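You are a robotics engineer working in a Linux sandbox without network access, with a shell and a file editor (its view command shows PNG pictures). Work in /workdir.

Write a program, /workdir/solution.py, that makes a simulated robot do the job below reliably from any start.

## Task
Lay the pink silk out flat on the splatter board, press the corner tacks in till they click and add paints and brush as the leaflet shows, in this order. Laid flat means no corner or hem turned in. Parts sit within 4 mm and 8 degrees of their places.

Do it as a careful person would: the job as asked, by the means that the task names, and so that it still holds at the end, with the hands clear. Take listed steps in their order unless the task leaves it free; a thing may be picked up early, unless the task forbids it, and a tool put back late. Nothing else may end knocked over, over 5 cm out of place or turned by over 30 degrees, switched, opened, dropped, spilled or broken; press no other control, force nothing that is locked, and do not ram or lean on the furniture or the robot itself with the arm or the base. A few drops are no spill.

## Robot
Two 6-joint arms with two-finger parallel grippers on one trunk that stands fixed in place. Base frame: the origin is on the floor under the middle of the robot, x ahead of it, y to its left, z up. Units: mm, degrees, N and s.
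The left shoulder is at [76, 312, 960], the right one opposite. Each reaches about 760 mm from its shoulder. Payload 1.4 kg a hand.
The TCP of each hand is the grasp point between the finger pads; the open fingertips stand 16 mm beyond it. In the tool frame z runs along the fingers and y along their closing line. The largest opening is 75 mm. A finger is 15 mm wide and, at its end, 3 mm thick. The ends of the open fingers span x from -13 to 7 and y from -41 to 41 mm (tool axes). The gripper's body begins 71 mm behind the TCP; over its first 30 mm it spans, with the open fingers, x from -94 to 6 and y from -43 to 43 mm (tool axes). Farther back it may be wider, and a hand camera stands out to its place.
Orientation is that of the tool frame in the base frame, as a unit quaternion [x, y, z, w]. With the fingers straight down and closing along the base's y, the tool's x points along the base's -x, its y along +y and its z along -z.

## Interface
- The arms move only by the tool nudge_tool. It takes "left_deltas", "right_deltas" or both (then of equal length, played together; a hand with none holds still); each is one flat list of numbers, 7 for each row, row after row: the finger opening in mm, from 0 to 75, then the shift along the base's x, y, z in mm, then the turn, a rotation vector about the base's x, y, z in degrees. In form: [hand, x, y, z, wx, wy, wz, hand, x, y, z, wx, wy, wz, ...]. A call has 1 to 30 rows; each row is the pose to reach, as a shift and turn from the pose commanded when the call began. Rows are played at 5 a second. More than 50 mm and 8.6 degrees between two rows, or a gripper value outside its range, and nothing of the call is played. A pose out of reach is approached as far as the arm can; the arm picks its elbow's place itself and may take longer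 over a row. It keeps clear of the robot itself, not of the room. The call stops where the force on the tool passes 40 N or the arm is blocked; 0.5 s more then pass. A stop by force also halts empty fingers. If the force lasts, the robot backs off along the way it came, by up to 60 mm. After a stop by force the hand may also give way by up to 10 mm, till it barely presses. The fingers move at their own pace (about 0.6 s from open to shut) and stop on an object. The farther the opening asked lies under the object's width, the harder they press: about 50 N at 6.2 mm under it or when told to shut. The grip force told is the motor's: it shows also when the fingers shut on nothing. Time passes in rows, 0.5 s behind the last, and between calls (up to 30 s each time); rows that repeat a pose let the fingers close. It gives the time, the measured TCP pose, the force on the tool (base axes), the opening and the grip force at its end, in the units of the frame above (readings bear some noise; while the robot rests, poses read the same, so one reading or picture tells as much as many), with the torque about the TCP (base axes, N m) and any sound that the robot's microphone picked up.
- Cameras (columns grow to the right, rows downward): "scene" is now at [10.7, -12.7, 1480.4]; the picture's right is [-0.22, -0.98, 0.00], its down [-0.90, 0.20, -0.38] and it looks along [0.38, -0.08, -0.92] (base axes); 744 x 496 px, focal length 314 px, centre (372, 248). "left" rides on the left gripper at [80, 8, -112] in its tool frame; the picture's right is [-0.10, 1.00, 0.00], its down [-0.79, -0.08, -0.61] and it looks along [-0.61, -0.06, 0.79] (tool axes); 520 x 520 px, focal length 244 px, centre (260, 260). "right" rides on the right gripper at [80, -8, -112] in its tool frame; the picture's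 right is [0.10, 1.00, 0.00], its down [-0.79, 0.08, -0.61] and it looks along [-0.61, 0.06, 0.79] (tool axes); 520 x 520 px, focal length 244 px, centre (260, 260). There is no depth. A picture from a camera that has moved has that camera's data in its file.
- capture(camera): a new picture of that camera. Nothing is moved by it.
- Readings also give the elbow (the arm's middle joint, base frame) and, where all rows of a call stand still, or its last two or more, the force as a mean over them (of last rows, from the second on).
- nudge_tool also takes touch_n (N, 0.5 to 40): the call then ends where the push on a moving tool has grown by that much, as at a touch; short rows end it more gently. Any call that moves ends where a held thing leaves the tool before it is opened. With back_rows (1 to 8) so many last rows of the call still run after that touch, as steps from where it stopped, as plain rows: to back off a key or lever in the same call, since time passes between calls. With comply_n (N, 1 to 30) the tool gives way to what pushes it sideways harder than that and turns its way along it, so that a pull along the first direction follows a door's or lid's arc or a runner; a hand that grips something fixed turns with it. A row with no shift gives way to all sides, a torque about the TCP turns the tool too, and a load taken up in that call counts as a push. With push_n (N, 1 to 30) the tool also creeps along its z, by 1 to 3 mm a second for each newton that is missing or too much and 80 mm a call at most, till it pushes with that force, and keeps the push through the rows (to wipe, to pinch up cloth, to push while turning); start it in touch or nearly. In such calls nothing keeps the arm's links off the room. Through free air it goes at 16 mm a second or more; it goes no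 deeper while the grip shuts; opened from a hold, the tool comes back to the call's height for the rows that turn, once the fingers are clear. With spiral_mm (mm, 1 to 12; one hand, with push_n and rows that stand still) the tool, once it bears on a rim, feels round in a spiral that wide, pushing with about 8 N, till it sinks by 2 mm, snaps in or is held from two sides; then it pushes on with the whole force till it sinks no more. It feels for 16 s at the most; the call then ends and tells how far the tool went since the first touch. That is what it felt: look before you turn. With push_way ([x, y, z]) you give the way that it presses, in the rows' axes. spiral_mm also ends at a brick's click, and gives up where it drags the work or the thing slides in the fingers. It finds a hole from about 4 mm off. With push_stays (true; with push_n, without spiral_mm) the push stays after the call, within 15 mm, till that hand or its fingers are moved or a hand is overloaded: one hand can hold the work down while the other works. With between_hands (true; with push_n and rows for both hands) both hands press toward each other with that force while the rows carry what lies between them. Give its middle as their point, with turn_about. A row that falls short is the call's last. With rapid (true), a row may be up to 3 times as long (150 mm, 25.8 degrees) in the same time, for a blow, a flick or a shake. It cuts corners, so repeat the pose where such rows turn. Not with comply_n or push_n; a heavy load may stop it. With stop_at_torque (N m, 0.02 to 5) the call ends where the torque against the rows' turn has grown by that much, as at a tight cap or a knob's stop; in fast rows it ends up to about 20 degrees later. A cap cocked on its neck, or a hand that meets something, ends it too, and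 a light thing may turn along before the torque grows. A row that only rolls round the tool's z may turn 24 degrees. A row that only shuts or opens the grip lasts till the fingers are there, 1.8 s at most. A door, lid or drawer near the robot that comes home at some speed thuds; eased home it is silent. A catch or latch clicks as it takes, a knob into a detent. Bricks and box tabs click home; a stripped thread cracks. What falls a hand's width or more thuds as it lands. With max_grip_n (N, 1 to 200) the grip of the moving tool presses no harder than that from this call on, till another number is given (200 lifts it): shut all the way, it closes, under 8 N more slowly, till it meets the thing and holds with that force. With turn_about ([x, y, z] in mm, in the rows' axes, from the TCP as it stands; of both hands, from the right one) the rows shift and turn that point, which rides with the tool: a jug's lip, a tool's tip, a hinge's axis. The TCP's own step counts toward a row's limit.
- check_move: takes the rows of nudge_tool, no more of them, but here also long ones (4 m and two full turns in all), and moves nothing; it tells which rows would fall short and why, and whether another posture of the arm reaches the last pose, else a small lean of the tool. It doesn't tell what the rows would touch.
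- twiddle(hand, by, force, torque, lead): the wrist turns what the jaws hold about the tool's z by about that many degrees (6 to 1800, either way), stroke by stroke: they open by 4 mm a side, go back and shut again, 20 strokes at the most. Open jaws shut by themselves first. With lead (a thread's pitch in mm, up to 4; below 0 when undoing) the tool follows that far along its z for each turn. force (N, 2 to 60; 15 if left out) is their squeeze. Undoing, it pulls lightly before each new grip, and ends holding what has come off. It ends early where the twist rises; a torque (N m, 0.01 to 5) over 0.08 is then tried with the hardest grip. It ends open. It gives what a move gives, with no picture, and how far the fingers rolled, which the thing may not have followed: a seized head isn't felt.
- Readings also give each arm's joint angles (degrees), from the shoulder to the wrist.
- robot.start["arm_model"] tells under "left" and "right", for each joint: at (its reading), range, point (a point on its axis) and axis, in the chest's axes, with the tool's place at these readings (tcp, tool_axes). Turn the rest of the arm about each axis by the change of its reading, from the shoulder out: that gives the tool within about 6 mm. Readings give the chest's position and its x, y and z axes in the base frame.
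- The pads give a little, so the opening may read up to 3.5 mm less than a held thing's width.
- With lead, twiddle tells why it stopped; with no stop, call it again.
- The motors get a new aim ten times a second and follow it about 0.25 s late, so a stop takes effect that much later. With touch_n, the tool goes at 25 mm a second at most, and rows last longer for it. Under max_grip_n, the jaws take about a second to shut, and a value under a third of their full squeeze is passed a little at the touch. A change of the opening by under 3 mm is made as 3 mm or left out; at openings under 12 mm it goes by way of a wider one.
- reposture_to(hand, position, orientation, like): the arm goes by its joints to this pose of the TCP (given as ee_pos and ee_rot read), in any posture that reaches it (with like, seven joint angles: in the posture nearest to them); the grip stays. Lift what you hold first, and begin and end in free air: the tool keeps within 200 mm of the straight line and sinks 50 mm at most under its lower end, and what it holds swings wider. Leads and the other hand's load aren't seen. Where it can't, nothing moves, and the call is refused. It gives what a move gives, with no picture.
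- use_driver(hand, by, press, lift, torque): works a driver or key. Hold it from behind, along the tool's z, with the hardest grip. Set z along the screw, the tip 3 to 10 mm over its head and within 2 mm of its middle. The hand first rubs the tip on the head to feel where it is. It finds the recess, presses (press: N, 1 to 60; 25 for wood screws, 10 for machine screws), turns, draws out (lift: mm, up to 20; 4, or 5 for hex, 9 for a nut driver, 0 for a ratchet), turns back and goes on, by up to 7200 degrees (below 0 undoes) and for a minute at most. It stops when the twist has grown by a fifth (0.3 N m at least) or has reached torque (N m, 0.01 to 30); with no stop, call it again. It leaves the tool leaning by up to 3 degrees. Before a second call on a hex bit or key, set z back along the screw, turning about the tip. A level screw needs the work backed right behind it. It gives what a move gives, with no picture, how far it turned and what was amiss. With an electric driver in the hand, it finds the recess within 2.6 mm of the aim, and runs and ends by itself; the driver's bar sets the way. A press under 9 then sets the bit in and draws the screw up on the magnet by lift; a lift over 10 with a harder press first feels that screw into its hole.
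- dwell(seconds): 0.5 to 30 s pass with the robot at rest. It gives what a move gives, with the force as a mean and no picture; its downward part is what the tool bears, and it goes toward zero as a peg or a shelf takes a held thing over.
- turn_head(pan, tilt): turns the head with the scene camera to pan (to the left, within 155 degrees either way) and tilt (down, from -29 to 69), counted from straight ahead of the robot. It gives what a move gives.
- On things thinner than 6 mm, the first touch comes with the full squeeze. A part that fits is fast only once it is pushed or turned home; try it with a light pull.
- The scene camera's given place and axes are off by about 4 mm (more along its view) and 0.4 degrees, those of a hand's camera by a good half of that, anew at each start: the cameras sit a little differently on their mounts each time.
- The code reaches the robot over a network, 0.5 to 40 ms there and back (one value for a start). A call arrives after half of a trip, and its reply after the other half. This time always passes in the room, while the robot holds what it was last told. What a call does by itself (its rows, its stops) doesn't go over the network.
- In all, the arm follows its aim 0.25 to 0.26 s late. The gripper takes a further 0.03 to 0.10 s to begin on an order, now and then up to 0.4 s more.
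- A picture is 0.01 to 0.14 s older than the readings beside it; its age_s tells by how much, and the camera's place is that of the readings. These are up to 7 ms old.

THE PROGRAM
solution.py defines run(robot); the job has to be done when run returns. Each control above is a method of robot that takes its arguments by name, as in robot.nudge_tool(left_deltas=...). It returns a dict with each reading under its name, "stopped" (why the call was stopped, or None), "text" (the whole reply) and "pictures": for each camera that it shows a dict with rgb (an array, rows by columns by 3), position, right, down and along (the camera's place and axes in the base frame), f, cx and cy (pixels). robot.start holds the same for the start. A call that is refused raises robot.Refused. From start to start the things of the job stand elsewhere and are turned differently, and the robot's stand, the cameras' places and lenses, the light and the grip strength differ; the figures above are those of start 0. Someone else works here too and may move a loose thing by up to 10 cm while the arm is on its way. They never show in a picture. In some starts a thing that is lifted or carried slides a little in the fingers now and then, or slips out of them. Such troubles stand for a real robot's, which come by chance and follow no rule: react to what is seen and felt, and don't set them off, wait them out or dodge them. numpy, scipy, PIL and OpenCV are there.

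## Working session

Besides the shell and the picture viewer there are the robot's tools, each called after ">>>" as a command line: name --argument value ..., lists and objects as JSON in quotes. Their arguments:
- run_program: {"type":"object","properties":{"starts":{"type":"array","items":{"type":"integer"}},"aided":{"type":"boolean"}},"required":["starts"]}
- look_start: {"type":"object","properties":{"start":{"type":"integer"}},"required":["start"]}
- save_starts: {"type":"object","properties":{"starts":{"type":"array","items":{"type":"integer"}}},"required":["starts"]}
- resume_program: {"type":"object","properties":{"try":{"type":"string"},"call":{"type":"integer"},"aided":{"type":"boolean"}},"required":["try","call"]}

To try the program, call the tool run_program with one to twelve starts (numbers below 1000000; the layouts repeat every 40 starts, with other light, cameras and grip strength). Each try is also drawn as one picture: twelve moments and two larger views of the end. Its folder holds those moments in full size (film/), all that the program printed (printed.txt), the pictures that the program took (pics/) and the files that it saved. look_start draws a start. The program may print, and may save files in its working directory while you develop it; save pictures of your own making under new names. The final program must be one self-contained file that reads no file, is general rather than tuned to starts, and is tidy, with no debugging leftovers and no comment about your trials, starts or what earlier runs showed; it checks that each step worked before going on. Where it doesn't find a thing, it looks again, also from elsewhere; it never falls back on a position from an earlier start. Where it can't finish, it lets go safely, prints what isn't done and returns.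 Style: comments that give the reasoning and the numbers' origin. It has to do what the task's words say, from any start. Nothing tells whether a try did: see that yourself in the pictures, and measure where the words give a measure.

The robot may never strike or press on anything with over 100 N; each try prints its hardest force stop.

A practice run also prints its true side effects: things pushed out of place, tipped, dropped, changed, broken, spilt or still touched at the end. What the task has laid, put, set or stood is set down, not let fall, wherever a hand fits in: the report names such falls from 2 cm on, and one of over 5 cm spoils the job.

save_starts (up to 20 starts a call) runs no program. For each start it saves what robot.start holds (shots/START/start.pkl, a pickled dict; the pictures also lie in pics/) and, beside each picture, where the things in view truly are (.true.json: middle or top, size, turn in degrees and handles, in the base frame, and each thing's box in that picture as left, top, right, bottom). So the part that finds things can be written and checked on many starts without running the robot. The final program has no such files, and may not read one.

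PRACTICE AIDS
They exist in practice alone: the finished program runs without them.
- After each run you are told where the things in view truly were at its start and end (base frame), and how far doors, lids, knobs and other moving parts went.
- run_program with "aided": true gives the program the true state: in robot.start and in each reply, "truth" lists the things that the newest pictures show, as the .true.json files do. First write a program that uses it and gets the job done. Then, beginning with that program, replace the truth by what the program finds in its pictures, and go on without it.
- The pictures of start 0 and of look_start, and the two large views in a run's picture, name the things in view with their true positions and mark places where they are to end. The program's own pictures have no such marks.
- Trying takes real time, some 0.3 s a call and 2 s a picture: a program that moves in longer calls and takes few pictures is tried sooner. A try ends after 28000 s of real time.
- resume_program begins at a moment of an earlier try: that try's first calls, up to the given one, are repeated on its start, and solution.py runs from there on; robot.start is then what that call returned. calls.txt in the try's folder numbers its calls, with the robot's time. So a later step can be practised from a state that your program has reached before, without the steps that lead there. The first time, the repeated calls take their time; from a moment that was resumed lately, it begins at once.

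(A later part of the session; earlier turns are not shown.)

View /workdir/v/a.png

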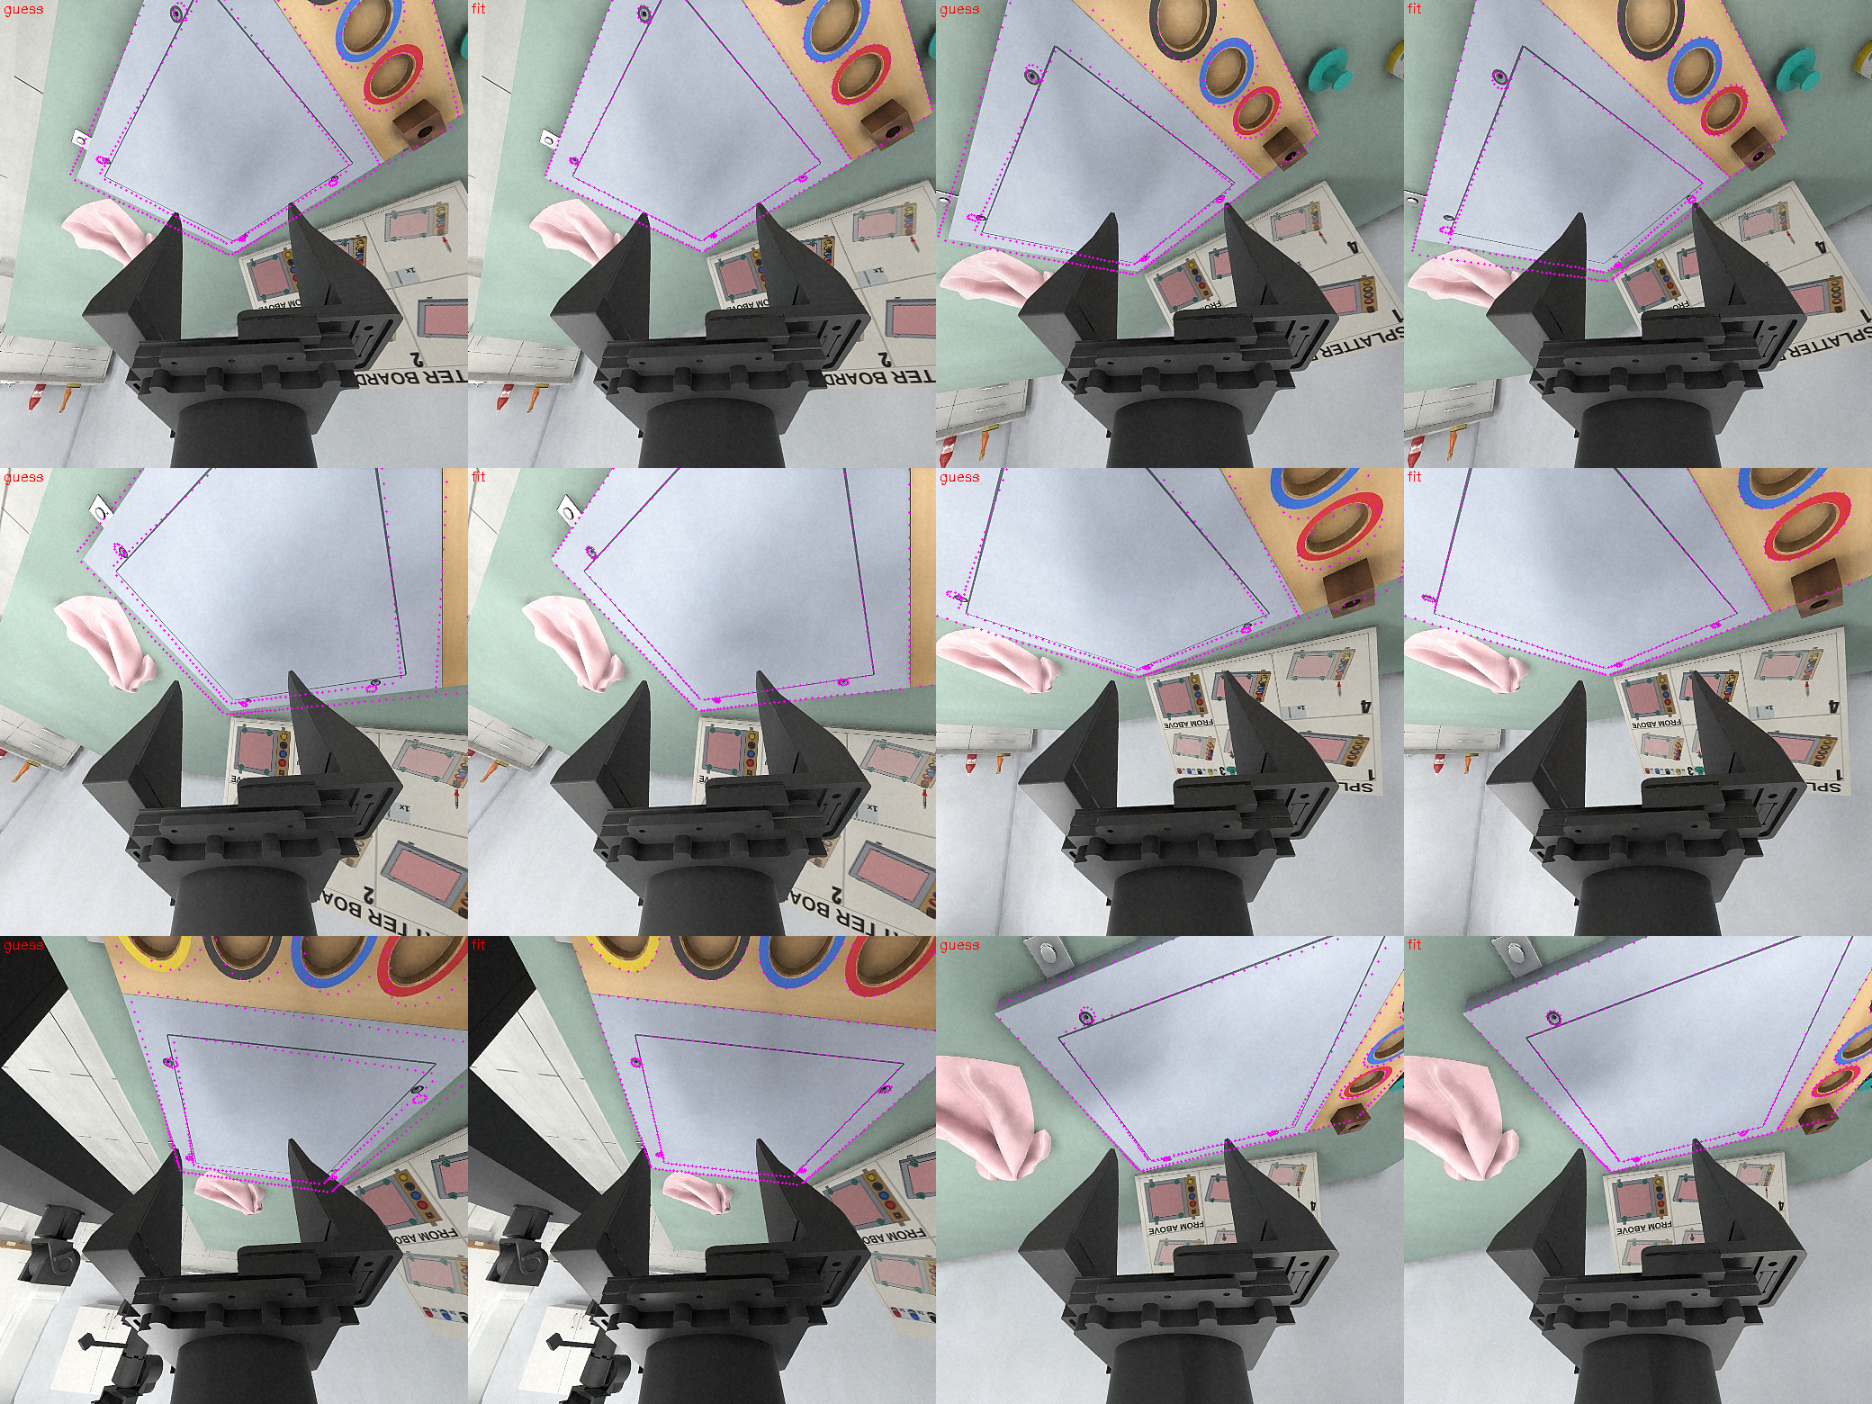

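```bash
cd /workdir && cp -r dev/src dev/src_033 && cat dev/ed.py dev/final.sh && cat dev/src/50_room.py
```

```text
"""tiny edit helpers: F('40').sub(a,b).between(a,b,new).save()"""
import glob
class F:
    def __init__(s,k):s.p=glob.glob(f'/workdir/dev/src/{k}*.py')[0];s.s=open(s.p).read()
    def sub(s,a,b):
        assert a in s.s,('missing',a[:60]);s.s=s.s.replace(a,b);return s.save()
    def between(s,a,b,new):
        i=s.s.index(a);j=s.s.index(b,i) if b else len(s.s);s.s=s.s[:i]+new+s.s[j:];return s.save()
    def save(s):open(s.p,'w').write(s.s);return s
#!/bin/bash
cd /workdir/dev; ./build.sh; grep -v '^ *\(log\|show\)(' sol.py > ../solution.py; cd ..; python3 -c "import solution"; grep -n 'log(\|show(' solution.py; wc -l solution.py
# ---------------------------------------------------------------- the room

# Joint angles at which an arm waits: drawn in, high, and swung out of the head camera's way.
PARKED = {"left": vec(55, 0, 100, 75, 0, 0), "right": vec(-55, 0, 100, 75, 0, 0)}
# From this far up a hand comes down on a part; it clears the 40 mm pots, and the camera sees the whole part.
HOVER = 50.0
# The fingers open this much wider than what they take.
GAPE = 19.0
# The leaflet stands 265 mm high on the table.
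LEAFLET_TOP = 250.0
# The middle of what the hand leaves free in its camera's picture, in tool axes.
CLEAR_SIGHT = unit(vec(-0.25, 0, 1))
# What setting a part down and taking it again costs, on the scale of Room.costs, where an easy pose has 2.
REGRIP = 6.0
# The joint limits and the balls that stand for the hand have this margin (degrees, mm), to be used as a last resort.
MARGIN = 3.0
# How far each part sinks into its seat before it bears on it. A tack then goes 1 mm more as it clicks.
SEAT_DEPTH = {TACK: 10.5, POT: 10.5, BRUSH: 29.5}


def joint_line(a, b):
    """Rows from a to b in joint space, eased at both ends and short enough for nudge_tool with friction added."""
    p, R = forward(np.linspace(a, b, 21))
    count = int(20 * max(norm(np.diff(p, axis=0)).max() / 38, norm(rotvec(R[1:] @ inverse(R[:-1]))).max() / 6.3)) + 1
    return a + np.outer(np.r_[np.arange(0.5, count), count] / count, b - a)


def grasps(part):
    """Ways to hold the part, as its poses in the tool frame, each with a cost.

    Leaning forward is cheaper than back, as the part then shows in front of the camera.
    """
    for height, depth, _, leans, cost in part.shape.holds:
        for lean in leans:
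            axis = -vec(sin(lean), 0, cos(lean))
            yield part.at(depth * UP - height * axis, axis), cost + abs(lean - 10) / 40 + (lean < 0)


def holding(held, place, spins):
    """Hand poses, spun about the part's axis, that put the held part in this place."""
    R = frame_about(place.axis) @ rot("z", spins) @ frame_about(held.axis).T
    return place.foot - R @ held.foot, R


def nearest_hold(held, place, R):
    """Of those poses, the one that is turned least from R."""
    axis = R @ held.axis
    R = turn(unit(np.cross(axis, place.axis)) * angle_between(axis, place.axis)) @ R
    return place.foot - R @ held.foot, R


class Room:
    """What stands where, and how the arms get about among it."""

    def __init__(self, arms):
        self.arms = arms
        middle, axes = sum(arm.base for arm in arms) / 2, arms[0].axes
        # The plate that both arms stand on, as the head's and the hands' cameras show it.
        self.plate = Solid(middle + axes @ (-60, 0, -130), (160, 428, 40), axes)
        self.fixtures = [Solid((0, 0, TABLE - 500), (2000, 2000, 500)),
                         Solid((0, (STRIP_END - BOARD_HALF) / 2, -50), (BOARD_HALF, (STRIP_END + BOARD_HALF) / 2, 50))]
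        self.holder = Solid(HOLDER - HOLDER_HALF * UP, [HOLDER_HALF] * 3)
        self.block, self.rest, self.loose, self.placed = [], [], [], []
        self.bare = self.to_leaflet = None
        self.tried = []

    def chart(self, views):
        """Find the bare table, the leaflet and the tack block."""
        likeness, seen = WORK_AREA.layers(views, "table")
        on_table = WORK_AREA.points[..., 2] == TABLE
        bare = (blur((likeness * seen).max(0), 1) > 0.5) & on_table
        self.bare = WORK_AREA.depth(bare)
        # Behind the board, whatever hides a patch of table wider than two pots counts as the leaflet.
        hidden = grow(shrink(~bare & (WORK_AREA.points[..., 0] > BOARD_HALF + 15), 13), 14)
        leaflet = np.any(blobs(hidden, 1500) + [~on_table & bare], 0)
        self.to_leaflet = cv2.distanceTransform(np.uint8(~leaflet), cv2.DIST_L2, 5).clip(0, 200) * WORK_AREA.step
        wood = shrink((WORK_AREA.votes(views, "wood", 18) > 0.4) & on_table, 2)
        for patch in blobs(wood, 400)[:1]:
            corners = WORK_AREA.place(cv2.boxPoints(cv2.minAreaRect(np.float32(pixels_of(grow(patch, 2))))))
            sides = np.diff(corners[:3, :2], axis=0)
            self.block = [Solid((*corners.mean(0)[:2], TABLE), (*norm(sides) / 2, 18), rot("z", bearing(sides[0])))]

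    def note_rest(self, brush):
        """A brush that lies well off the table is on its rest, whose notches hold it 33 and 117 mm from its end."""
        if not self.rest and brush.centre[2] > ground(brush.centre) + 10:
            axes = rot("z", bearing(brush.axis))
            self.rest = [Solid((*(brush.foot + along * brush.axis)[:2], TABLE), half, axes)
                         for along, half in ((33, (6, 15, 15)), (117, (6, 15, 15)), (75, (50, 16, 4)))]

    def other(self, arm):
        return self.arms[arm is self.arms[0]]

    def mask(self, view, own=None):
        """Tell the view what the robot itself hides, and what else may stand before a part."""
        uv = np.dstack(np.indices(view.free.shape)[::-1])
        top = self.plate.corners()[:, 2].max()
        hidden = (self.plate.distance(view.on_level(uv, top)) < 6) & (view.p[2] > top)
        rays = np.float32(view.rays(uv))
        for arm in self.arms:
            if arm is not own:
                (centres,), radii = arm.balls(arm.q[None], arm.width)
                for offset, radius in zip(np.float32(centres - view.p), radii + 2):
                    hidden |= rays @ offset > np.sqrt(max(offset @ offset - radius ** 2, 0))
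        view.free[hidden] = 0
        view.solids = self.fixtures + [self.holder] + self.block

    def clearance(self, arm, q, opening, ignore=None, held=None, alone=False):
        """At n joint readings: mm left to the table and board, and mm left to everything else.

        With `alone`, the other arm is left out, as it will make way.
        """
        centres, radii = arm.balls(q, opening)
        if held:
            p, R = arm.pose(q)
            along = held.foot + np.outer(np.linspace(0.1, 0.9, 7) * held.shape.length, held.axis)
            centres = np.concatenate([centres, p[:, None] + along @ inverse(R)], 1)
            radii = np.r_[radii, [held.shape.radius] * len(along)]
        below = np.min([(solid.distance(centres) - radii).min(1) for solid in self.fixtures], 0)
        pixels = np.clip(WORK_AREA.pixel(centres), 0, vec(*self.to_leaflet.shape[::-1]) - 1)
        gaps = [np.maximum(sample(self.to_leaflet, pixels), centres[..., 2] - LEAFLET_TOP)]
        middle = centres.mean((0, 1))
        extent = norm(centres - middle).max() + 100
        parts = [part.solid() for part in self.loose + self.placed if part is not ignore]
        gaps += [solid.distance(centres) for solid in [self.plate, self.holder] + self.block + self.rest + parts
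                 if solid.distance(middle) < extent]
        other = self.other(arm)
        (others,), sizes = other.balls(other.q[None], other.width)
        # Every fourth ball of its fingers is enough with 15 mm added.
        gaps += [norm(centres - centre) - size - 15 for k, (centre, size) in enumerate(zip(others, sizes))
                 if not alone and (size > 20 or k % 4 == 0) and norm(centre - middle) < extent]
        return below, np.minimum((np.min(gaps, 0) - radii).min(1), arm.guard_gap(q, opening))

    def route(self, arm, goal, ignore=None):
        """Joint rows to the goal: straight if that is clear, else by the shortest detour that is."""
        def vias(q):
            p, R = arm.pose(q)
            drawn_in = np.r_[q[0], PARKED[arm.name][1:5], q[5]]
            shifted = arm.joints(p + np.array([(0, 0, 50), (0, 0, 120), (70, 0, 40), (-70, 0, 40)]), R[None])
            return [q, *shifted[joint_room(shifted) > 0], *(q + share * (drawn_in - q) for share in (0.25, 0.5, 1))]

        def gap(path):
            return np.min(self.clearance(arm, path, max(arm.width, arm.opening), ignore, arm.held))

        # Moving fast, the hand strays by up to 10 mm; where an end of the way is tighter, that has to do.
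        enough, best = min(18.0, gap(np.array([arm.q, goal])) - 2), (-np.inf, None)
        ways = [np.array([arm.q, a, b, goal]) for a in vias(arm.q) for b in vias(goal)]
        for way in sorted(ways, key=lambda way: norm(np.diff(way, axis=0)).sum()):
            path = np.vstack([joint_line(a, b) for a, b in zip(way, way[1:]) if norm(a - b) > 0] + [goal])
            best = max(best, (gap(path), path), key=lambda entry: entry[0])
            if best[0] >= enough:
                break
        if best[0] < min(enough, 5):
            raise Trouble(f"no clear way for the {arm.name} arm")
        return best[1]

    def costs(self, arm, p, R, opening, ignore=None):
        """How awkward each hand pose is, with the way down to it; infinite if it can't be had."""
        q = arm.joints(p + away(R) * vec(0, HOVER / 2, HOVER)[:, None, None], R)
        room = joint_room(q).min(0)
        cost, fits = np.full(len(p), np.inf), room > -MARGIN
        if fits.any():
            q = q[:, fits]
            gaps = np.reshape(self.clearance(arm, q.reshape(-1, 6), opening, ignore, alone=True), (2, 3, -1)).min(1)
            left = np.vstack([room[fits], gaps]).T
            tight = ((12, 6, 30) / (np.maximum(left, 0) + (2, 2, 1))).sum(1) + 40 * np.maximum(1 - left.min(1), 0)
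            twist = (q[0, :, 4] / 60) ** 2 + (q[0, :, 5] / 110) ** 2
            cost[fits] = np.where(left.min(1) > -MARGIN, tight + twist, np.inf)
        return cost

    def best_pose(self, arm, held, place, ignore=None, ask=False):
        """The least awkward hand pose that has the held part in this place: cost, position, axes.

        With `ask` the hand is about to go there.
        """
        p, R = holding(held, place, np.arange(0, 360, 5 if ask else 10))
        cost = self.costs(arm, p, R, held.girth + GAPE, ignore)
        # The robot's guard is known only to within 5 mm, so it has the last word.
        while ask and cost.min() < np.inf and not arm.allowed(p[cost.argmin()], R[cost.argmin()]):
            cost[cost.argmin()] = np.inf
        return cost.min(), p[cost.argmin()], R[cost.argmin()]

    def stopovers(self, part, arm):
        """Places where this arm could set the part down on its way, to change hands or grip."""
        spots = WORK_AREA.points[::4, ::4].reshape(-1, 3)
        # With its fingers straight down, a hand reaches the table from about 200 to 490 mm off its arm's base.
        spots = spots[abs(norm((spots - arm.base)[:, :2]) - 345) < 145]

        def roomiest(axis, count):
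            place = part.resting(0 * UP, axis, TABLE)
            along = np.linspace(-0.5, 0.5, 9)
            points = spots[:, None] + np.outer(along * part.shape.length, axis)
            free = np.min([sample(self.bare, WORK_AREA.pixel(points))] +
                          [other.solid().distance(points + 20 * UP) for other in self.loose], 0) - part.shape.radius
            # Its middle needs room for the fingers, its ends only for themselves.
            free = np.where(free.min(1) > 5, (free + 60 * abs(along)).min(1), 0)
            for _ in range(count):
                if free.max() > 12:
                    spot = spots[free.argmax()]
                    free[norm(spots - spot) < 70] = 0
                    yield place.at(place.foot + (*spot[:2], 0), axis)

        if part.shape is POT:
            return list(roomiest(UP, 8))
        if part.shape is BRUSH:
            return [place for way in range(0, 360, 30) for place in roomiest(heading(way), 2)]
        # A tack stands safely in an empty hole or leans on the table. One that has fallen over may
        # only get as far up as 55 degrees, from where it tips back onto its pin.
        holes = [part.at(hole - SEAT_DEPTH[TACK] * UP) for hole in HOLES.values()
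                 if all(norm(hole - other.centre) > 45 for other in self.loose + self.placed)]
        tilt = TACK_TILTS[0] if part.axis[2] > 0.5 else 55
        return holes + [place for way in range(0, 360, 60)
                        for place in roomiest(sin(tilt) * heading(way) + cos(tilt) * UP, 3)]

    def plan(self, part, goal):
        """The least awkward way to get the part to the goal: its cost, and arm, grasp and end of its first leg."""
        def failures(arm, held):
            """What has been tried on this part in vain costs more each time, so that the next go is another."""
            return sum(2 + 6 * (angle_between(held.axis, grasp.axis) < 17) for hand, grasp, centre in self.tried
                       if hand is arm and norm(centre - part.centre) < 25)

        arms, holds, handy = zip(*[(arm, held, (cost + failures(arm, held)) / 2)
                                   for arm in self.arms for held, cost in grasps(part)])

        def rate(place, so_far, lift=0.0):
            place = place.at(place.foot + lift * UP, place.axis)
            return np.array([cost + self.best_pose(arm, held, place, part)[0] if cost < np.inf else cost
                             for arm, held, cost in zip(arms, holds, so_far)])

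        take, put = rate(part, handy), rate(goal, handy)
        options = [(take + put, goal)]
        for stop in self.stopovers(part, arms[take.argmin()]) if (take + put).min() > 3 * REGRIP else []:
            # Leaning fingers meet the table just before the thin brush does, which is near enough to let it go.
            first = rate(stop, take, 2.5 * (part.shape is BRUSH))
            if first.min() < np.inf:
                # Where the goal is still out of reach from there, a further stopover may lead on.
                options.append((first + REGRIP + min(rate(stop, put).min(), 200), stop))
        costs, place = min(options, key=lambda option: option[0].min())
        return costs.min(), arms[costs.argmin()], holds[costs.argmin()], place

    def viewpoints(self, arm, aim, distance, yaw=0, lean=10, roll=0):
        """Joint angles from which the hand's camera sees the aim; first those about as far off and turned as wished."""
        toward = bearing(aim - arm.base)
        choices = grid(np.arange(-90, 91, 15) + toward, np.arange(-34, 76, 8), np.arange(-60, 61, 30) + roll,
                       (0, 80, 160))
        R, farther = tool(*choices.T[:3]), choices[:, 3]
        sight = apply(R, CLEAR_SIGHT)
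        q = arm.joints(aim - R @ arm.mount - (distance + farther)[:, None] * sight, R)
        cost = norm(rotvec(R @ tool(toward + yaw, lean, roll).T)) + 100 / (abs(joint_room(q)) + 1) + farther / 6
        # A line of sight that grazes the robot's plate loses the near side of the table behind it.
        passing = self.plate.distance(aim - vec(110, 130, 150)[:, None, None] * sight).min(0)
        cost += 1.5 * np.maximum(70 - passing, 0)
        q = q[np.argsort(cost)]
        q = q[joint_room(q) > 2][:600]
        # Looking needs no tight spots.
        return q[np.min(self.clearance(arm, q, WIDE_OPEN), 0) > 35] if len(q) else q
```

```bash
cd /workdir && cat dev/src/70_assembly.py dev/src/80_job.py
```

```text
# ------------------------------------------------- tacks, paints and brush

# Places that between them show the table beside the wooden strip, and others for the rest of the work area.
SURVEY = ((-130, 290), (-120, 450), (30, 450), (180, 370), (40, 300))
WIDER_SURVEY = ((-100, 140), (80, 120), (80, -90), (-80, -90))
# Newtons on a tack, step by step, so that it gets no more than it needs; push fits take up to about 25.
PRESSES = (8, 12, 15, 18, 21, 24, 27, 30)
# A part that has slid in the fingers may read this much off its width, as a tack's neck is thinner than its head.
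SLID = 7.0
# So many goes at one seat are enough to try both hands and several grasps.
ROUNDS = 8
# Within each step of the leaflet, the far seats come first, so that no hand has to reach over what is done.
GOALS = ([Part(TACK, "teal", HOLES[k] - SEAT_DEPTH[TACK] * UP) for k in ((1, -1), (-1, -1), (1, 1), (-1, 1))] +
         [Part(POT, colour, well - SEAT_DEPTH[POT] * UP) for colour, well in reversed(WELLS.items())] +
         [Part(BRUSH, "white", HOLDER - SEAT_DEPTH[BRUSH] * UP)])


def without_ring(goal, view):
    """A pot's ring has its colour and might pass for its outline."""
    view = copy(view)
    view.free = view.free.copy()
    if goal.shape is POT:
        view.hide(WELLS[goal.colour] + RING * heading(np.arange(0, 360, 15)), 1)
    return view


def is_seated(goal, views):
    """Whether the views show the part in its seat, within the task's 4 mm and 8 degrees."""
    # From straight above, nothing of a pot shows outside its ring; with the ring in sight, the fit has to be better.
    for least, shown in ((PLAIN, [without_ring(goal, view) for view in views]), (0.6, views)):
        seen = goal.fit(shown, 3, 4, (5, 3, 2))
        log("seated", seen)
        if seen.quality > least and norm(seen.centre - goal.centre) < 4 and angle_between(seen.axis, UP) < 8:
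            return True
    return False


class Assembly:
    """Finding the small parts and putting them in their seats."""

    def __init__(self, robot):
        self.robot, self.room = robot, robot.room
        self.surveys = 0
        self.taken = None  # the part that was last picked up, as it lay, and the axes of the hand that took it

    def survey(self):
        """Look over the table and note all loose parts. Later surveys look from other sides, and on the board too."""
        robot, room = self.robot, self.room
        twist = (0, 30, -30)[self.surveys % 3]
        for arm in robot.arms:
            robot.park(arm)
        views = [robot.overview()]
        for aim in WIDER_SURVEY if self.surveys else ():
            views += robot.look_at(robot.right, vec(*aim, 0), 280, twist, 10, twist)
        robot.park(robot.right)
        for aim in SURVEY:
            views += robot.look_at(robot.left, vec(*aim, TABLE), 260, twist, 5, twist)
        room.chart(views)
        known = room.loose + room.placed
        for goal in room.placed + self.missing()[:1] if self.surveys else ():
            if goal not in room.placed or not is_seated(goal, views):
                views += self.check_seat(goal)
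        self.surveys += 1
        kinds = [(TACK, "teal"), (BRUSH, "white")] + [(POT, colour) for colour in WELLS]
        found = [part for shape, colour in kinds for part in self.loose_parts(views, shape, colour)]
        # What does not show at all may still be where it was, so the arms keep clear of that place.
        names = [part.name for part in found]
        room.loose = found + [copy(part) for part in known if part.name not in names and not self.is_placed(part)]
        for part in found:
            log("found", part)
            if part.shape is BRUSH:
                room.note_rest(part)

    def close_views(self, part):
        """Views from two sides, by the nearer hand."""
        robot = self.robot
        arm = min(robot.arms, key=lambda arm: norm(arm.base - part.centre))
        robot.park(self.room.other(arm))
        return [view for side in (-40, 40) for view in robot.look_at(arm, part.centre, 230, side, 10)]

    def check_seat(self, goal):
        """Settle from close by whether a seat has its part. Gives the views."""
        views, placed = self.close_views(goal), self.room.placed
        seated = is_seated(goal, views)
        if goal in placed and views and not seated:
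            placed.remove(goal)
            self.room.loose.append(goal)
        # No picture tells whether a tack has clicked.
        elif goal not in placed and seated and goal.shape is not TACK:
            placed.append(goal)
        log("seat checked", goal.name, len(views), seated)
        return views

    def is_placed(self, part):
        # Seen from one side only, a seated tack may be put 30 mm off along the line of sight.
        return any(norm(part.centre - done.centre) < (36 if part.name == done.name else 25)
                   for done in self.room.placed)

    def loose_parts(self, views, shape, colour):
        return [part for part in find_parts(views, shape, colour) if not self.is_placed(part)] if views else []

    def examine(self, part):
        """Look at a loose part closely and bring its place up to date."""
        views = self.close_views(part)
        seen = min(self.loose_parts(views, part.shape, part.colour), default=None,
                   key=lambda other: norm(other.centre - part.centre))
        log("examined", len(views), seen, seen and seen.centre - part.centre)
        others = [other for other in self.room.loose if other is not part and other.name == part.name]
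        if not seen or any(norm(seen.centre - other.centre) < 30 for other in others):
            raise Trouble(f"the {part.name} is no longer where it was")
        if seen.shape is POT and seen.axis[2] < 0.25:
            seen = max(seen, seen.at(2 * seen.centre - seen.foot, -seen.axis), key=lambda pot: pot.seam(views))
        part.foot, part.axis = seen.foot, seen.axis

    def check_grip(self, arm, held, slack=SLID):
        # The pads give, so the opening reads about 1.5 mm under the part's width.
        if arm.width < 3 or abs(arm.width + 1.5 - held.girth) > slack:
            raise Trouble(f"the {held.name} is not properly in the fingers")

    def pick(self, arm, part, held):
        robot, room = self.robot, self.room
        robot.park(room.other(arm))
        p, R = self.pose_for(arm, held, part)
        arm.opening = held.girth + GAPE
        robot.travel(arm, arm.joints(p + HOVER * away(R), R))
        # Two looks on the way down: the part may have been moved, and the last millimetre counts.
        for height, within in ((HOVER, 3), (22, 1)):
            arm.settle(p + height * away(R), R, within)
            view = robot.look(arm)
            if view.sees(np.vstack(part.pieces)).mean() < 0.2:
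                continue  # the robot's plate is in the way; the grip will tell
            seen = part.fit([view], (8, 8, 1), 2)
            log("before pick", seen, seen.foot - part.foot)
            if seen.quality < PLAIN - 0.1:  # so close and aslant, glints take more of the silhouette
                raise Trouble(f"the {part.name} is no longer where it was")
            part.foot, part.axis = seen.foot, seen.axis
            p, R = nearest_hold(held, part, R)
        arm.move(p, R, step=8)
        arm.settle(p, R, 1)
        if part.stuck:
            # It comes free with a jerk, which a hard grip would pass on to the arm.
            arm.grip(0, most=3)
            raise Trouble(f"the {part.name} is stuck in the table")
        arm.grip(0)
        log("gripped", arm.width, arm.pose()[0] - p, part)
        self.check_grip(arm, held, 4.0)
        room.loose.remove(part)
        arm.held, self.taken = part.seen_from(*arm.pose()), (part, R)
        # Straight up until a pin is out of its hole, or the brush out of its notches.
        arm.move(p + 16 * UP, R, step=6)
        arm.move(p + HOVER * away(R), R, step=15)
        self.check_grip(arm, arm.held)

    def pose_for(self, arm, held, place):
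        cost, p, R = self.room.best_pose(arm, held, place, ignore=place, ask=True)
        if cost == np.inf:
            raise Trouble(f"the {arm.name} hand has no room to handle the {held.name}")
        return p, R

    def sight_held(self, arm, goal, watcher):
        """Measure how the part sits in the fingers. Its own hand's camera can't tell depth; the watcher's can."""
        self.check_grip(arm, arm.held)
        views = [without_ring(goal, self.robot.look(hand)) for hand in (arm, watcher) if hand]
        seen = arm.held.moved(*arm.pose()).fit_in_hand(views)
        log("held", seen, arm.width, len(views))
        if seen.quality > PLAIN:
            arm.held = seen.seen_from(*arm.pose())

    def lower(self, arm, goal, depth):
        """Let the part down into a seat of this depth. False if it is held up on the way."""
        p, R = nearest_hold(arm.held, goal, arm.pose()[1])
        for height in (7, 3):
            arm.move(p + (depth + height) * UP, R, step=3)
        arm.settle(vec(*p[:2], arm.pose()[0][2] - 0.5), R, 1.5)
        arm.touching = True
        # The arm gives about 1 mm to the newton, so stages of 8 mm press on a rim only lightly.
        for height in np.linspace(depth, 0, int(depth / 8) + 2)[1:]:
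            arm.push = -2 * UP
            arm.follow(arm.line(p + height * UP, R, step=3))  # a stop at the touch is no mishap
            for radius in (2, 3.5, 0):
                lag = arm.pose()[0][2] - p[2] - height
                if lag < 3:
                    break
                if not radius:
                    return False
                # Friction can hold it on the seat's bevel; stirring lets it slide in.
                log("stir", height, lag, arm.held.moved(*arm.pose()))
                circle = heading(np.arange(0, 721, 45)) * radius * np.minimum(np.hanning(17) * 3, 1)[:, None]
                arm.push = -4 * UP
                arm.follow(arm.joints(p + (height + lag - 3) * UP + circle, R))
                arm.follow(arm.line(p + height * UP, R, step=3))
        log("down", arm.pose()[0] - p, arm.force, arm.held.moved(*arm.pose()))
        return True

    def place(self, arm, goal):
        """Carry the held part to a seat or stopover and set it down, still holding it. Gives the hand that watches."""
        robot, room = self.robot, self.room
        mouth = HOLDER[2] if norm((goal.foot - HOLDER)[:2]) < 5 else ground(goal.foot)
        depth = max(mouth - goal.foot[2], 0)
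        above = goal.at(goal.foot + depth * UP, goal.axis)
        p, R = nearest_hold(arm.held, above, self.pose_for(arm, arm.held, goal)[1])
        robot.travel(arm, arm.joints(p + (HOVER - depth) * UP, R))
        self.check_grip(arm, arm.held)
        watcher = room.other(arm)
        if not robot.look_at(watcher, above.foot + 25 * UP, 240, 0, 45):
            watcher = None
        self.sight_held(arm, goal, watcher)
        for _ in range(4):
            p, R = nearest_hold(arm.held, above, R)
            arm.move(p + 12 * UP, R, step=10)
            arm.touching = False
            self.sight_held(arm, goal, watcher)
            p, R = nearest_hold(arm.held, above, R)
            arm.move(p + 5 * UP, R, step=4)
            arm.settle(p + 2 * UP, R)
            if self.lower(arm, goal, depth):
                self.check_grip(arm, arm.held)
                return watcher
            arm.push = 0 * UP
        arm.move(p + 12 * UP, R, step=10)
        raise Trouble(f"the {goal.name} does not go into its seat")

    def press_home(self, arm, clicks):
        """Press the held tack, harder and harder, until more than so many clicks have been heard."""
        (x, y, _), R = arm.pose()
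        for force in PRESSES:
            arm.push = -force * UP
            whole = arm.follow(np.tile(arm.joints(vec(x, y, arm.pose()[0][2] - 1), R), (3, 1)))
            if arm.link.clicks > clicks or not whole:
                break
        log("pressed", force, arm.force, arm.link.clicks > clicks, arm.held.moved(*arm.pose()))

    def release(self, arm):
        self.robot.ease(arm)
        p, R = arm.pose()
        arm.grip(arm.held.girth + GAPE)
        # The fingers slip off a standing brush sideways, and off anything else upward.
        out = -R[:, 2] if arm.held.shape is BRUSH else away(R)
        arm.held = None
        arm.move(p + 25 * out, R, step=10)
        arm.touching = False
        arm.move(p + HOVER * out, R)

    def bring(self, goal):
        """One go at getting such a part into its seat, by way of stopovers if need be."""
        robot, room = self.robot, self.room
        parts = [part for part in room.loose if part.name == goal.name]
        if not parts:
            raise Trouble(f"no loose {goal.name} is to be seen")
        # One that lies on the seat has to be used, or it would be in the way.
        parts = [part for part in parts if norm(part.centre - goal.centre) < 45] or parts
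        part = parts[0] if len(parts) == 1 else min(parts, key=lambda one: room.plan(one, goal)[0] - 10 * one.quality)
        for _ in range(4):
            self.examine(part)
            cost, arm, held, place = room.plan(part, goal)
            log("plan", cost, arm.name, atan2(-held.axis[0], -held.axis[2]), place.centre, place.axis)
            if cost == np.inf:
                break
            room.tried.append((arm, held, part.centre))
            self.pick(arm, part, held)
            clicks = robot.link.clicks
            watcher = self.place(arm, place)
            if place is goal and goal.shape is TACK:
                self.press_home(arm, clicks)
            self.release(arm)
            part = place.at(place.foot, place.axis)
            room.loose.append(part)
            if place is goal:
                home = goal.shape is not TACK or robot.link.clicks > clicks
                if not home or not is_seated(goal, [robot.look(hand) for hand in (arm, watcher) if hand]):
                    raise Trouble(f"the {goal.name} is not home in its seat")
                room.loose.remove(part)
                return
        raise Trouble(f"no hand can take the {goal.name} to its place")

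    def recover(self):
        """Put back what a hand still holds where it was taken, and get the hands clear."""
        robot = self.robot
        for arm in robot.arms:
            if arm.held and arm.width > 3:
                p, R = nearest_hold(arm.held, *self.taken)
                if norm(arm.pose()[0] - p) > HOVER + 5:
                    robot.lift(arm)
                    robot.park(self.room.other(arm))
                    robot.travel(arm, arm.joints(p + HOVER * away(R), R))
                arm.move(p + 16 * UP, R, step=15)
                arm.follow(arm.line(p + UP, R, step=4))
                self.release(arm)
            arm.held = None
        robot.withdraw()

    def missing(self):
        return [goal for goal in GOALS if goal not in self.room.placed]

    def assemble(self, laying):
        """Seat the parts in turn. A last survey has to show that they and the silk are all still in place."""
        rounds, last = [], Trouble("a part does not stay in its seat")
        while rounds.count(len(self.missing())) < ROUNDS:
            rounds.append(len(self.missing()))
            try:
                self.recover()
                self.survey()
                laying.keep()
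                if not self.missing():
                    return
                for goal in self.missing():
                    self.bring(goal)
                    self.room.placed.append(goal)
            except Trouble as trouble:
                log("TROUBLE", trouble)
                last = trouble
        self.recover()
        raise last


# ------------------------------------------------------------------ the job

def run(robot):
    robot, assembly = Robot(robot), None
    try:
        robot.find_board()
        for arm in robot.arms:
            robot.calibrate(arm)
            robot.park(arm)
        laying = Laying(robot)
        laying.lay()
        assembly = Assembly(robot)
        log("snap", assembly)
        assembly.assemble(laying)
        print("The splatter board is set up.")
    except Trouble as trouble:
        undone = [goal.name for goal in assembly.missing()] if assembly else ["silk", "tacks", "paints", "brush"]
        print(f"Stopped, as {trouble}. Not done: {', '.join(undone) or 'the last check'}.")
    for arm in robot.arms if robot.room else ():
        with suppress(Trouble):
            robot.park(arm)
```

```bash
cd /workdir && cat dev/src/30_parts.py; cat dev/t_plan.py; cat runs/033_start252/printed.txt; ls runs/033_start252/pics | tail -22; tail -3 runs/033_start252/calls.txt
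```

```text
# ---------------------------------------------------------- the small parts
# Tacks, pots and brush are all turned shapes. A part's place is that of its
# foot (the pin's point, the pot's bottom, the handle's end) with its axis.

class Shape:
    """Convex pieces, each a list of (radius, height) circles; `label` spans heights of another colour.

    The fingers always close across the axis. Each hold gives the height at which they do, how far past the TCP
    that point sits, the width there, the angles that they may make with the axis, and how poor a hold it is.
    """

    def __init__(self, pieces, length, holds, label=(0, 0)):
        circle = heading(np.arange(0, 360, 12))
        self.pieces = [np.vstack([r * circle + z * UP for r, z in piece]) for piece in pieces]
        self.points = np.vstack(self.pieces + [0 * UP])
        self.radius, self.length, self.holds, self.label = self.points[:, 0].max(), length, holds, label


ANY_LEAN = range(-135, 136, 5)
# A tack is held by its head, at angles that keep its disc off the fingers; by the disc only to set it up.
TACK = Shape([[(18.7, 13.3), (18.7, 14.9), (7, 18.5)], [(6.2, 17), (6.2, 35)], [(8.3, 35.3), (8.3, 39.2)]], 39,
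             [(37, 6, 16.6, range(-70, 116, 5), 0), (14, 9, 37.4, ANY_LEAN[::2], 15)])
TACK_TILTS = (35, 113)
POT = Shape([[(17.5, 0.5), (18, 40)]], 40, [(29, 4, 36, ANY_LEAN, 0), (31, 11, 36, ANY_LEAN, 0.7)], label=(5, 27))
# The brush is held between the notches of its rest, at angles that keep its ends off the palm.
BRUSH = Shape([[(5, 0), (6, 2), (6, 112), (4.7, 136)]], 162,
              [(height, 12, 12, [lean for lean in ANY_LEAN if abs(lean) > 40], 0) for height in (60, 75, 90)],
              label=(108, 140))


class Part:
    def __init__(self, shape, colour, foot, axis=UP):
        self.shape, self.colour, self.foot, self.axis = shape, colour, foot, axis
        self.quality = 0.0

    @property
    def name(self):
        return {TACK: "tack", POT: self.colour + " pot", BRUSH: "brush"}[self.shape]

    @property
    def centre(self):
        return self.foot + self.axis * self.shape.length / 2

    @property
    def stuck(self):
        return self.foot[2] < TABLE - 8

    @property
    def girth(self):
        """For a part in the tool frame: its width between the fingers."""
        return min(self.shape.holds, key=lambda hold: norm(self.foot + hold[0] * self.axis - hold[1] * UP))[2]

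    @property
    def pieces(self):
        return [self.foot + piece @ frame_about(self.axis).T for piece in self.shape.pieces]

    def at(self, foot, axis=UP):
        return Part(self.shape, self.colour, foot, axis)

    def moved(self, p, R):
        """From a frame with this pose into the outer one."""
        return self.at(p + R @ self.foot, R @ self.axis)

    def seen_from(self, p, R):
        return self.at((self.foot - p) @ R, self.axis @ R)

    def resting(self, centre, axis, level):
        """With its middle over this place and its lowest point on this level."""
        foot = centre - axis * self.shape.length / 2
        return self.at(vec(*foot[:2], level - (self.shape.points @ frame_about(axis)[2]).min()), axis)

    def solid(self):
        return Solid(self.centre, (self.shape.radius, self.shape.radius, self.shape.length / 2),
                     frame_about(self.axis), turned=True)

    def contour(self, view):
        """Points along the silhouette about 2 pixels apart, and their outward normals in the picture."""
        pieces = [piece for piece in self.pieces if piece[:, 2].max() > TABLE] or self.pieces
        hulls, points, normals, owners = [], [], [], []
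        for k, piece in enumerate(pieces):
            uv = np.clip(view.project(piece), -2e3, 2e3)
            order = cv2.convexHull(uv.astype(np.float32), returnPoints=False)[:, 0]
            after = np.roll(order, -1)
            edge = uv[after] - uv[order]
            normal = unit(edge[:, ::-1] * (1, -1))
            hulls.append((normal, (normal * uv[order]).sum(1)))
            run = np.r_[0, np.cumsum(norm(edge))]
            count = int(np.clip(run[-1] / 2, 12, 150))
            share, i = np.modf(np.interp((np.arange(count) + 0.5) * run[-1] / count, run, np.arange(len(run))))
            i = np.minimum(i.astype(int), len(order) - 1)
            points.append(piece[order[i]] + share[:, None] * (piece[after[i]] - piece[order[i]]))
            normals.append(normal[i])
            owners += [k] * count
        points, normals = np.vstack(points), np.vstack(normals)
        uv, height = view.project(points), (points - self.foot) @ self.axis
        keep = ((height <= self.shape.label[0]) | (height >= self.shape.label[1])) & ~view.screened(points)
        for k, (normal, offset) in enumerate(hulls):
            keep &= (np.array(owners) == k) | ((uv @ normal.T - offset).max(1) > 0.5)
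        return points[keep], normals[keep]

    def edges(self, view, reach):
        """Seek the silhouette within `reach` pixels: points, normals, offsets and how plain the edge is, 0 to 1."""
        points, normal = self.contour(view)
        steps = np.arange(-reach - 2, reach + 2.01, 0.5)
        path = view.project(points)[:, None] + steps[:, None] * normal[:, None]
        if not len(path):
            return points, normal, steps[:0], steps[:0]
        own, colour, free = (sample(image, path) for image in (view.likeness(self.colour), view.smooth, view.free))
        # The colour test picks the edge; the steepest change of colour places it, as that needs no threshold.
        plain = np.maximum(own[:, :-8] - own[:, 8:], 0)
        # Any contrast has to do where the colour is lost: an upright handle is in shade before a wall as pale as
        # itself, and a lid that is seen flat mirrors the room.
        flat = abs(unit(view.p - points) @ self.axis) < 0.45
        lost = flat & ((points - self.foot) @ self.axis > 39) & (self.shape is POT)
        lost |= self.shape is BRUSH and self.axis[2] > 0.5
        plain = np.maximum(plain, 0.4 * ramp(norm(colour[:, :-8] - colour[:, 8:]), 5, 30) * lost[:, None])
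        plain = plain * (np.minimum(free[:, :-8], free[:, 8:]) > 0.99)
        slope = norm(colour[:, 5:-3] - colour[:, 3:-5])
        steps, rows = steps[4:-4], np.arange(len(path))
        k = np.clip((np.minimum(plain, 0.5) * slope * (1 - 0.4 * (steps / reach) ** 2)).argmax(1), 1, len(steps) - 2)
        a, b, c = (slope[rows, k + d] for d in (-1, 0, 1))
        offset = steps[k] + 0.5 * np.clip(0.5 * (a - c) / np.minimum(a - 2 * b + c, -1e-6), -1, 1)
        seen = free[:, len(steps) // 2:][:, :9].min(1) > 0.99
        return points[seen], normal[seen], offset[seen], plain[rows, k][seen]

    def fit(self, views, sure, tilt, reaches=(8, 5, 3, 2)):
        """The part fitted to its silhouettes. `sure` (mm) and `tilt` (degrees) tell how far off this guess may be.

        Blur swells or shrinks a silhouette by up to a pixel, so each view has that as a further unknown.
        The result's quality is the share of the silhouette that shows where it should.
        """
        part, change = self.at(self.foot, self.axis), np.zeros(6 + len(views))
        prior = np.diag(np.r_[np.broadcast_to(sure, 3), np.broadcast_to(tilt, 3), [0.5] * len(views)] ** -2.0)
        for reach in reaches:
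            J, miss, plain = [], [], []
            for view, swell in zip(views, np.eye(len(views))):
                points, normal, offset, strength = part.edges(view, reach)
                nudged = view.project(points + 0.01 * np.eye(3)[:, None])
                slope = ((nudged - view.project(points)) * normal).sum(-1).T * 100
                J.append(np.hstack([slope, np.radians(np.cross(points - part.centre, slope)),
                                    np.tile(swell, (len(points), 1))]))
                miss, plain = np.r_[miss, offset], np.r_[plain, strength]
            if len(miss) < 12:
                break
            J, step = np.vstack(J), 0 * change
            for _ in range(5):
                weight = ramp(plain, 0.15, 0.5) / (1 + ((miss - J @ step) * 4 / reach) ** 2)
                step = np.linalg.solve(J.T * weight @ J + prior, J.T @ (weight * miss) - prior @ change)
            change[:6] += step[:6]
            axis = turn(step[3:6]) @ part.axis
            part = self.at(part.centre + step[:3] - axis * self.shape.length / 2, axis)
            part.quality = np.mean((plain > 0.3) & (abs(miss - J @ step) < 1))
        return part

    def fit_at_rest(self, views, sure, reaches=(8, 5, 3, 2)):
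        """The same for a part that rests on something: only a tack has much choice in its height and slant."""
        height, slant = (4, 8) if self.shape is TACK else (1.5, 0.5)
        return self.fit(views, (sure, sure, height), (slant, slant, 3 if self.shape is BRUSH else 20), reaches)

    def fit_in_hand(self, views):
        """The best fit for a held part, which may have slid down or swung round in the fingers."""
        tries = [self.at(self.foot - drop * UP, self.axis).fit(views, 3, 3, (6, 4, 2)) for drop in (0, 7, 14, 21)]
        tries += [self.fit(views, 1.5, 2, (4, 3, 2)), self.fit(views, 8, 15, (14, 10, 6, 3, 2))]
        # The farther it is to have moved, the better that has to explain the pictures.
        return max(tries, key=lambda part: 80 * part.quality - norm(part.centre - self.centre)
                   - angle_between(part.axis, self.axis))

    def fit_anyhow(self, views):
        """The best fit from all the ways in which a tack or a pot can lie about here."""
        # A tack stands on its pin, leans on pin and disc, or lies on disc and head; a pot stands or lies.
        poses = [(UP, 0)] + [(sin(tilt) * heading(way) + cos(tilt) * UP, 0)
                             for tilt in (TACK_TILTS if self.shape is TACK else (90,)) for way in range(0, 360, 60)]
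        # A tack may also be stuck in the table up to its neck. Of equal fits, the plainer pose wins.
        poses += [(UP, 22)] * (self.shape is TACK)
        tries = [self.resting(self.centre, axis, ground(self.centre) - sunk).fit_at_rest(views, 15, (8, 5, 2))
                 for axis, sunk in poses]
        best = max(tries, key=lambda part: part.quality + 0.1 * part.axis[2] - 0.2 * part.stuck)
        best = best.fit_at_rest(views, 5, (3, 2, 2))
        if self.shape is POT and ground(best.centre) == 0 and best.quality < 0.7:
            # On the rim of a well it may be cocked at any slant.
            cocked = [self.resting(self.centre, unit(heading(way) + UP), -8).fit(views, 10, 20, (10, 8, 5, 3, 2))
                      for way in range(0, 360, 60)]
            best = max(cocked + [best], key=lambda part: part.quality + 0.15 * (part is best))
        return best

    def seam(self, views):
        """How plainly the seam under a pot's lid shows, 31 mm up. Nothing else tells its two ends apart."""
        axes, contrast = frame_about(self.axis), 0.0
        for view in views:
            facing = heading(bearing((view.p - self.centre) @ axes) + np.arange(-60, 61, 5))
            wall = self.foot + (17.7 * facing + np.arange(29.5, 33.1, 0.5)[:, None, None] * UP) @ axes.T
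            contrast += np.percentile(np.ptp(sample(view.smooth, view.project(wall)), axis=0).sum(1), 30)
        return contrast


class Chart:
    """A map of the table and the board as seen from above."""

    def __init__(self, xs, ys, step):
        self.origin, self.step = vec(xs[0], ys[0]), step
        xs, ys = np.arange(*xs, step), np.arange(*ys, step)
        self.points = grid(xs, ys, [0]).reshape(len(xs), len(ys), 3)
        self.points[..., 2] = ground(self.points)

    def place(self, pixel):
        xy = self.origin + self.step * np.asarray(pixel, float)[..., ::-1]
        return np.concatenate([xy, ground(xy)[..., None]], -1)

    def pixel(self, place):
        return ((place[..., :2] - self.origin) / self.step)[..., ::-1]

    def layers(self, views, material, height=0.0):
        """For each view: how much each place at this height looks like the material, and whether it shows."""
        pixels = [view.project(self.points + height * UP) for view in views]
        return (np.array([sample(view.likeness(material), uv) for view, uv in zip(views, pixels)]),
                np.array([sample(view.free, uv) > 0.99 for view, uv in zip(views, pixels)]))

    def votes(self, views, material, height):
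        """How well the views agree on the material. What is really at another height, they see at different places."""
        likeness, seen = self.layers(views, material, height)
        return ((likeness * seen).sum(0) / (seen.sum(0) + 0.3)).astype(np.float32)

    def depth(self, mask):
        """How many mm each place lies inside the mask."""
        return cv2.distanceTransform(np.pad(mask, 1).astype(np.uint8), cv2.DIST_L2, 5)[1:-1, 1:-1] * self.step


# Where parts are sought: the board, and the table from its near edge to beside the leaflet.
WORK_AREA = Chart((-228, 400), (-300, 620), 3.0)
# Good fits reach a quality of 0.7 to 1; those to things that only look alike stay under this.
PLAIN = 0.45


def find_brush(views):
    """Scores and poses of white bars, as long as the handle, that lie on a darker ground."""
    guesses = []
    offsets = grid(np.arange(-27, 28), np.arange(-27, 28), [0]).reshape(55, 55, 3) * WORK_AREA.step
    for height in (6, 14):  # on the table, on its rest
        votes = WORK_AREA.votes(views, "white", height)
        for way in range(0, 180, 6):
            along, across, _ = np.moveaxis(offsets @ rot("z", way), 2, 0)
            bars = [(abs(along) < 60) & (abs(across - side) < 5) for side in (0, -15, 15)]
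            middle, *flanks = (cv2.filter2D(votes, -1, np.float32(bar / bar.sum())) for bar in bars)
            _, peak, _, pixel = cv2.minMaxLoc(middle - np.maximum(*flanks))
            guesses.append((peak, WORK_AREA.place(pixel) + height * UP, heading(way)))
    found = []
    for peak, middle, way in sorted(guesses, key=lambda guess: -guess[0])[:3]:
        for axis in (way, -way):
            brush = Part(BRUSH, "white", middle - 60 * axis, axis).fit_at_rest(views, 12, (8, 8, 5, 3, 2))
            # The dark bristles tell which end is which.
            bristles = brush.foot + np.outer(np.arange(140, 151, 2), brush.axis)
            light = [np.mean(sample(view.smooth, view.project(bristles)) / view.gain)
                     for view in views if view.sees(bristles).all()]
            if peak > 0.25 and light and np.median(light) < 125:
                found.append((peak + brush.quality - np.median(light) / 100, brush))
    return found


def find_parts(views, shape, colour):
    """All parts of this kind that show, the plainest first."""
    if shape is BRUSH:
        found = find_brush(views)
    else:
        heights = (15, 24) if shape is TACK else (22, 36)
        votes = sum(WORK_AREA.votes(views, colour, height) for height in heights) / 2
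        # Less their surroundings, spots of a part's size stand out from wide patches.
        votes, found = blur(votes, 3) - blur(votes, 9), []
        for _ in range(7 if shape is TACK else 4):
            _, peak, _, pixel = cv2.minMaxLoc(votes)
            if peak < (0.13 if shape is TACK else 0.2):
                break
            cv2.circle(votes, pixel, 10, 0, -1)
            part = Part(shape, colour, WORK_AREA.place(pixel)).fit_anyhow(views)
            found.append((peak + part.quality, part))
    kept = []
    for _, part in sorted(found, key=lambda entry: -entry[0]):
        if part.quality > PLAIN and all(norm(part.centre - other.centre) > 20 for other in kept):
            kept.append(part)
    return kept[:len(HOLES) if shape is TACK else 1]


import sys,time;sys.path.insert(0,'/workdir/dev')
import rec,sol,pickle,cv2
from sol import *
class L:pass
AX=pickle.load(open('/workdir/dev/tackaxes.pkl','rb'));ERR=pickle.load(open('/workdir/dev/errs.pkl','rb'))
def make(k,v):
    B,T=rec.LAY[k];l=L();l.reply=pickle.load(open(f'/workdir/shots/{k}/start.pkl','rb'))
    arms=[Arm(l,n) for n in HANDS]
    for j,a in enumerate(arms):
        a.base=a.base-B;a.errors=ERR[(k+5*j)%12].copy()
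        q=backward(vec(230,a.side*280,780)-ARM_BASE[a.name],tool(0,-10,0));a.errors[SEAT]-=a.pose(q)[0]+B-(230+2,a.side*280,780+2)
    room=Room(arms);room.mask(v);room.chart([v])
    for a in arms:a.q=PARKED[a.name]
    for t in T:
        n=t['name']
        if 'centre' not in t:continue
        c=vec(*t['centre'])-B
        if 'pot' in n:room.loose.append(Part(POT,n.split()[0],c-20*UP))
        if n=='silk tack':ax=sin(t['tilt'])*heading(AX.get((k,tuple(t['centre'])),0))+cos(t['tilt'])*UP;room.loose.append(Part(TACK,'teal',c-19.5*ax,ax))
        if 'white' in n:ax=heading(t['yaw']+90);room.loose.append(Part(BRUSH,'white',c-81*ax,ax));room.note_rest(room.loose[-1])
        if 'block' in n:room.seen=room.block;room.block=[Solid(c,(55,55,9),rot('z',t['yaw']))]
    room.to_leaflet=np.float32(Solid((400,40-50*(k in(17,32)),0),(215,210,500)).distance(WORK_AREA.points))
    return room
def rebare(room):
    X=WORK_AREA.points;room.bare=WORK_AREA.depth((X[...,2]<0)&(X[...,0]>-212)&(X[...,1]<525)&(room.to_leaflet>0)&(np.min([o.distance(X+5*UP) for o in room.block+room.rest+[p.solid() for p in room.loose]],0)>5))
if __name__=='__main__':
  for k,v in rec.scenes([int(a) for a in sys.argv[1:]] or range(40)):
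    room=make(k,v);s='';t0=time.time();rebare(room)
    for goal in GOALS:
        parts=[p for p in room.loose if p.name==goal.name]
        if not parts: s+=' |none';continue
        part=parts[0] if len(parts)==1 else min(parts,key=lambda p:room.plan(p,goal)[0])
        s+=' |'+part.colour[:3]*(part.shape is not TACK)
        for leg in range(3):
            c,arm,held,to=room.plan(part,goal)
            if c==np.inf:s+=f' XXXX{(part.centre+rec.LAY[k][0])[:2].round()}';break
            s+=f' {arm.name[0]}{atan2(-held.axis[0],-held.axis[2]):.0f}'+'D'*(held.girth==37.4)+(f'({c:.0f})' if leg==0 else '')
            room.loose.remove(part);part=to;room.loose.append(part)
            if to is goal:break
        room.loose.remove(part);room.placed.append(goal)
    print(k,f'{time.time()-t0:.0f}s',s,flush=True)
Stopped, as no hand can take the tack to its place. Not done: tack, red pot, blue pot, black pot, yellow pot, brush.
756_right.json
756_right.png
759_left.json
759_left.png
761_left.json
761_left.png
763_left.json
763_left.png
765_left.json
765_left.png
767_left.json
767_left.png
770_right.json
770_right.png
772_right.json
772_right.png
774_scene.json
774_scene.png
776_left.json
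776_left.png
778_left.json
778_left.png
726 1234.8 s nudge_tool
727 1234.8 s capture
728 1240.1 s nudge_tool
```

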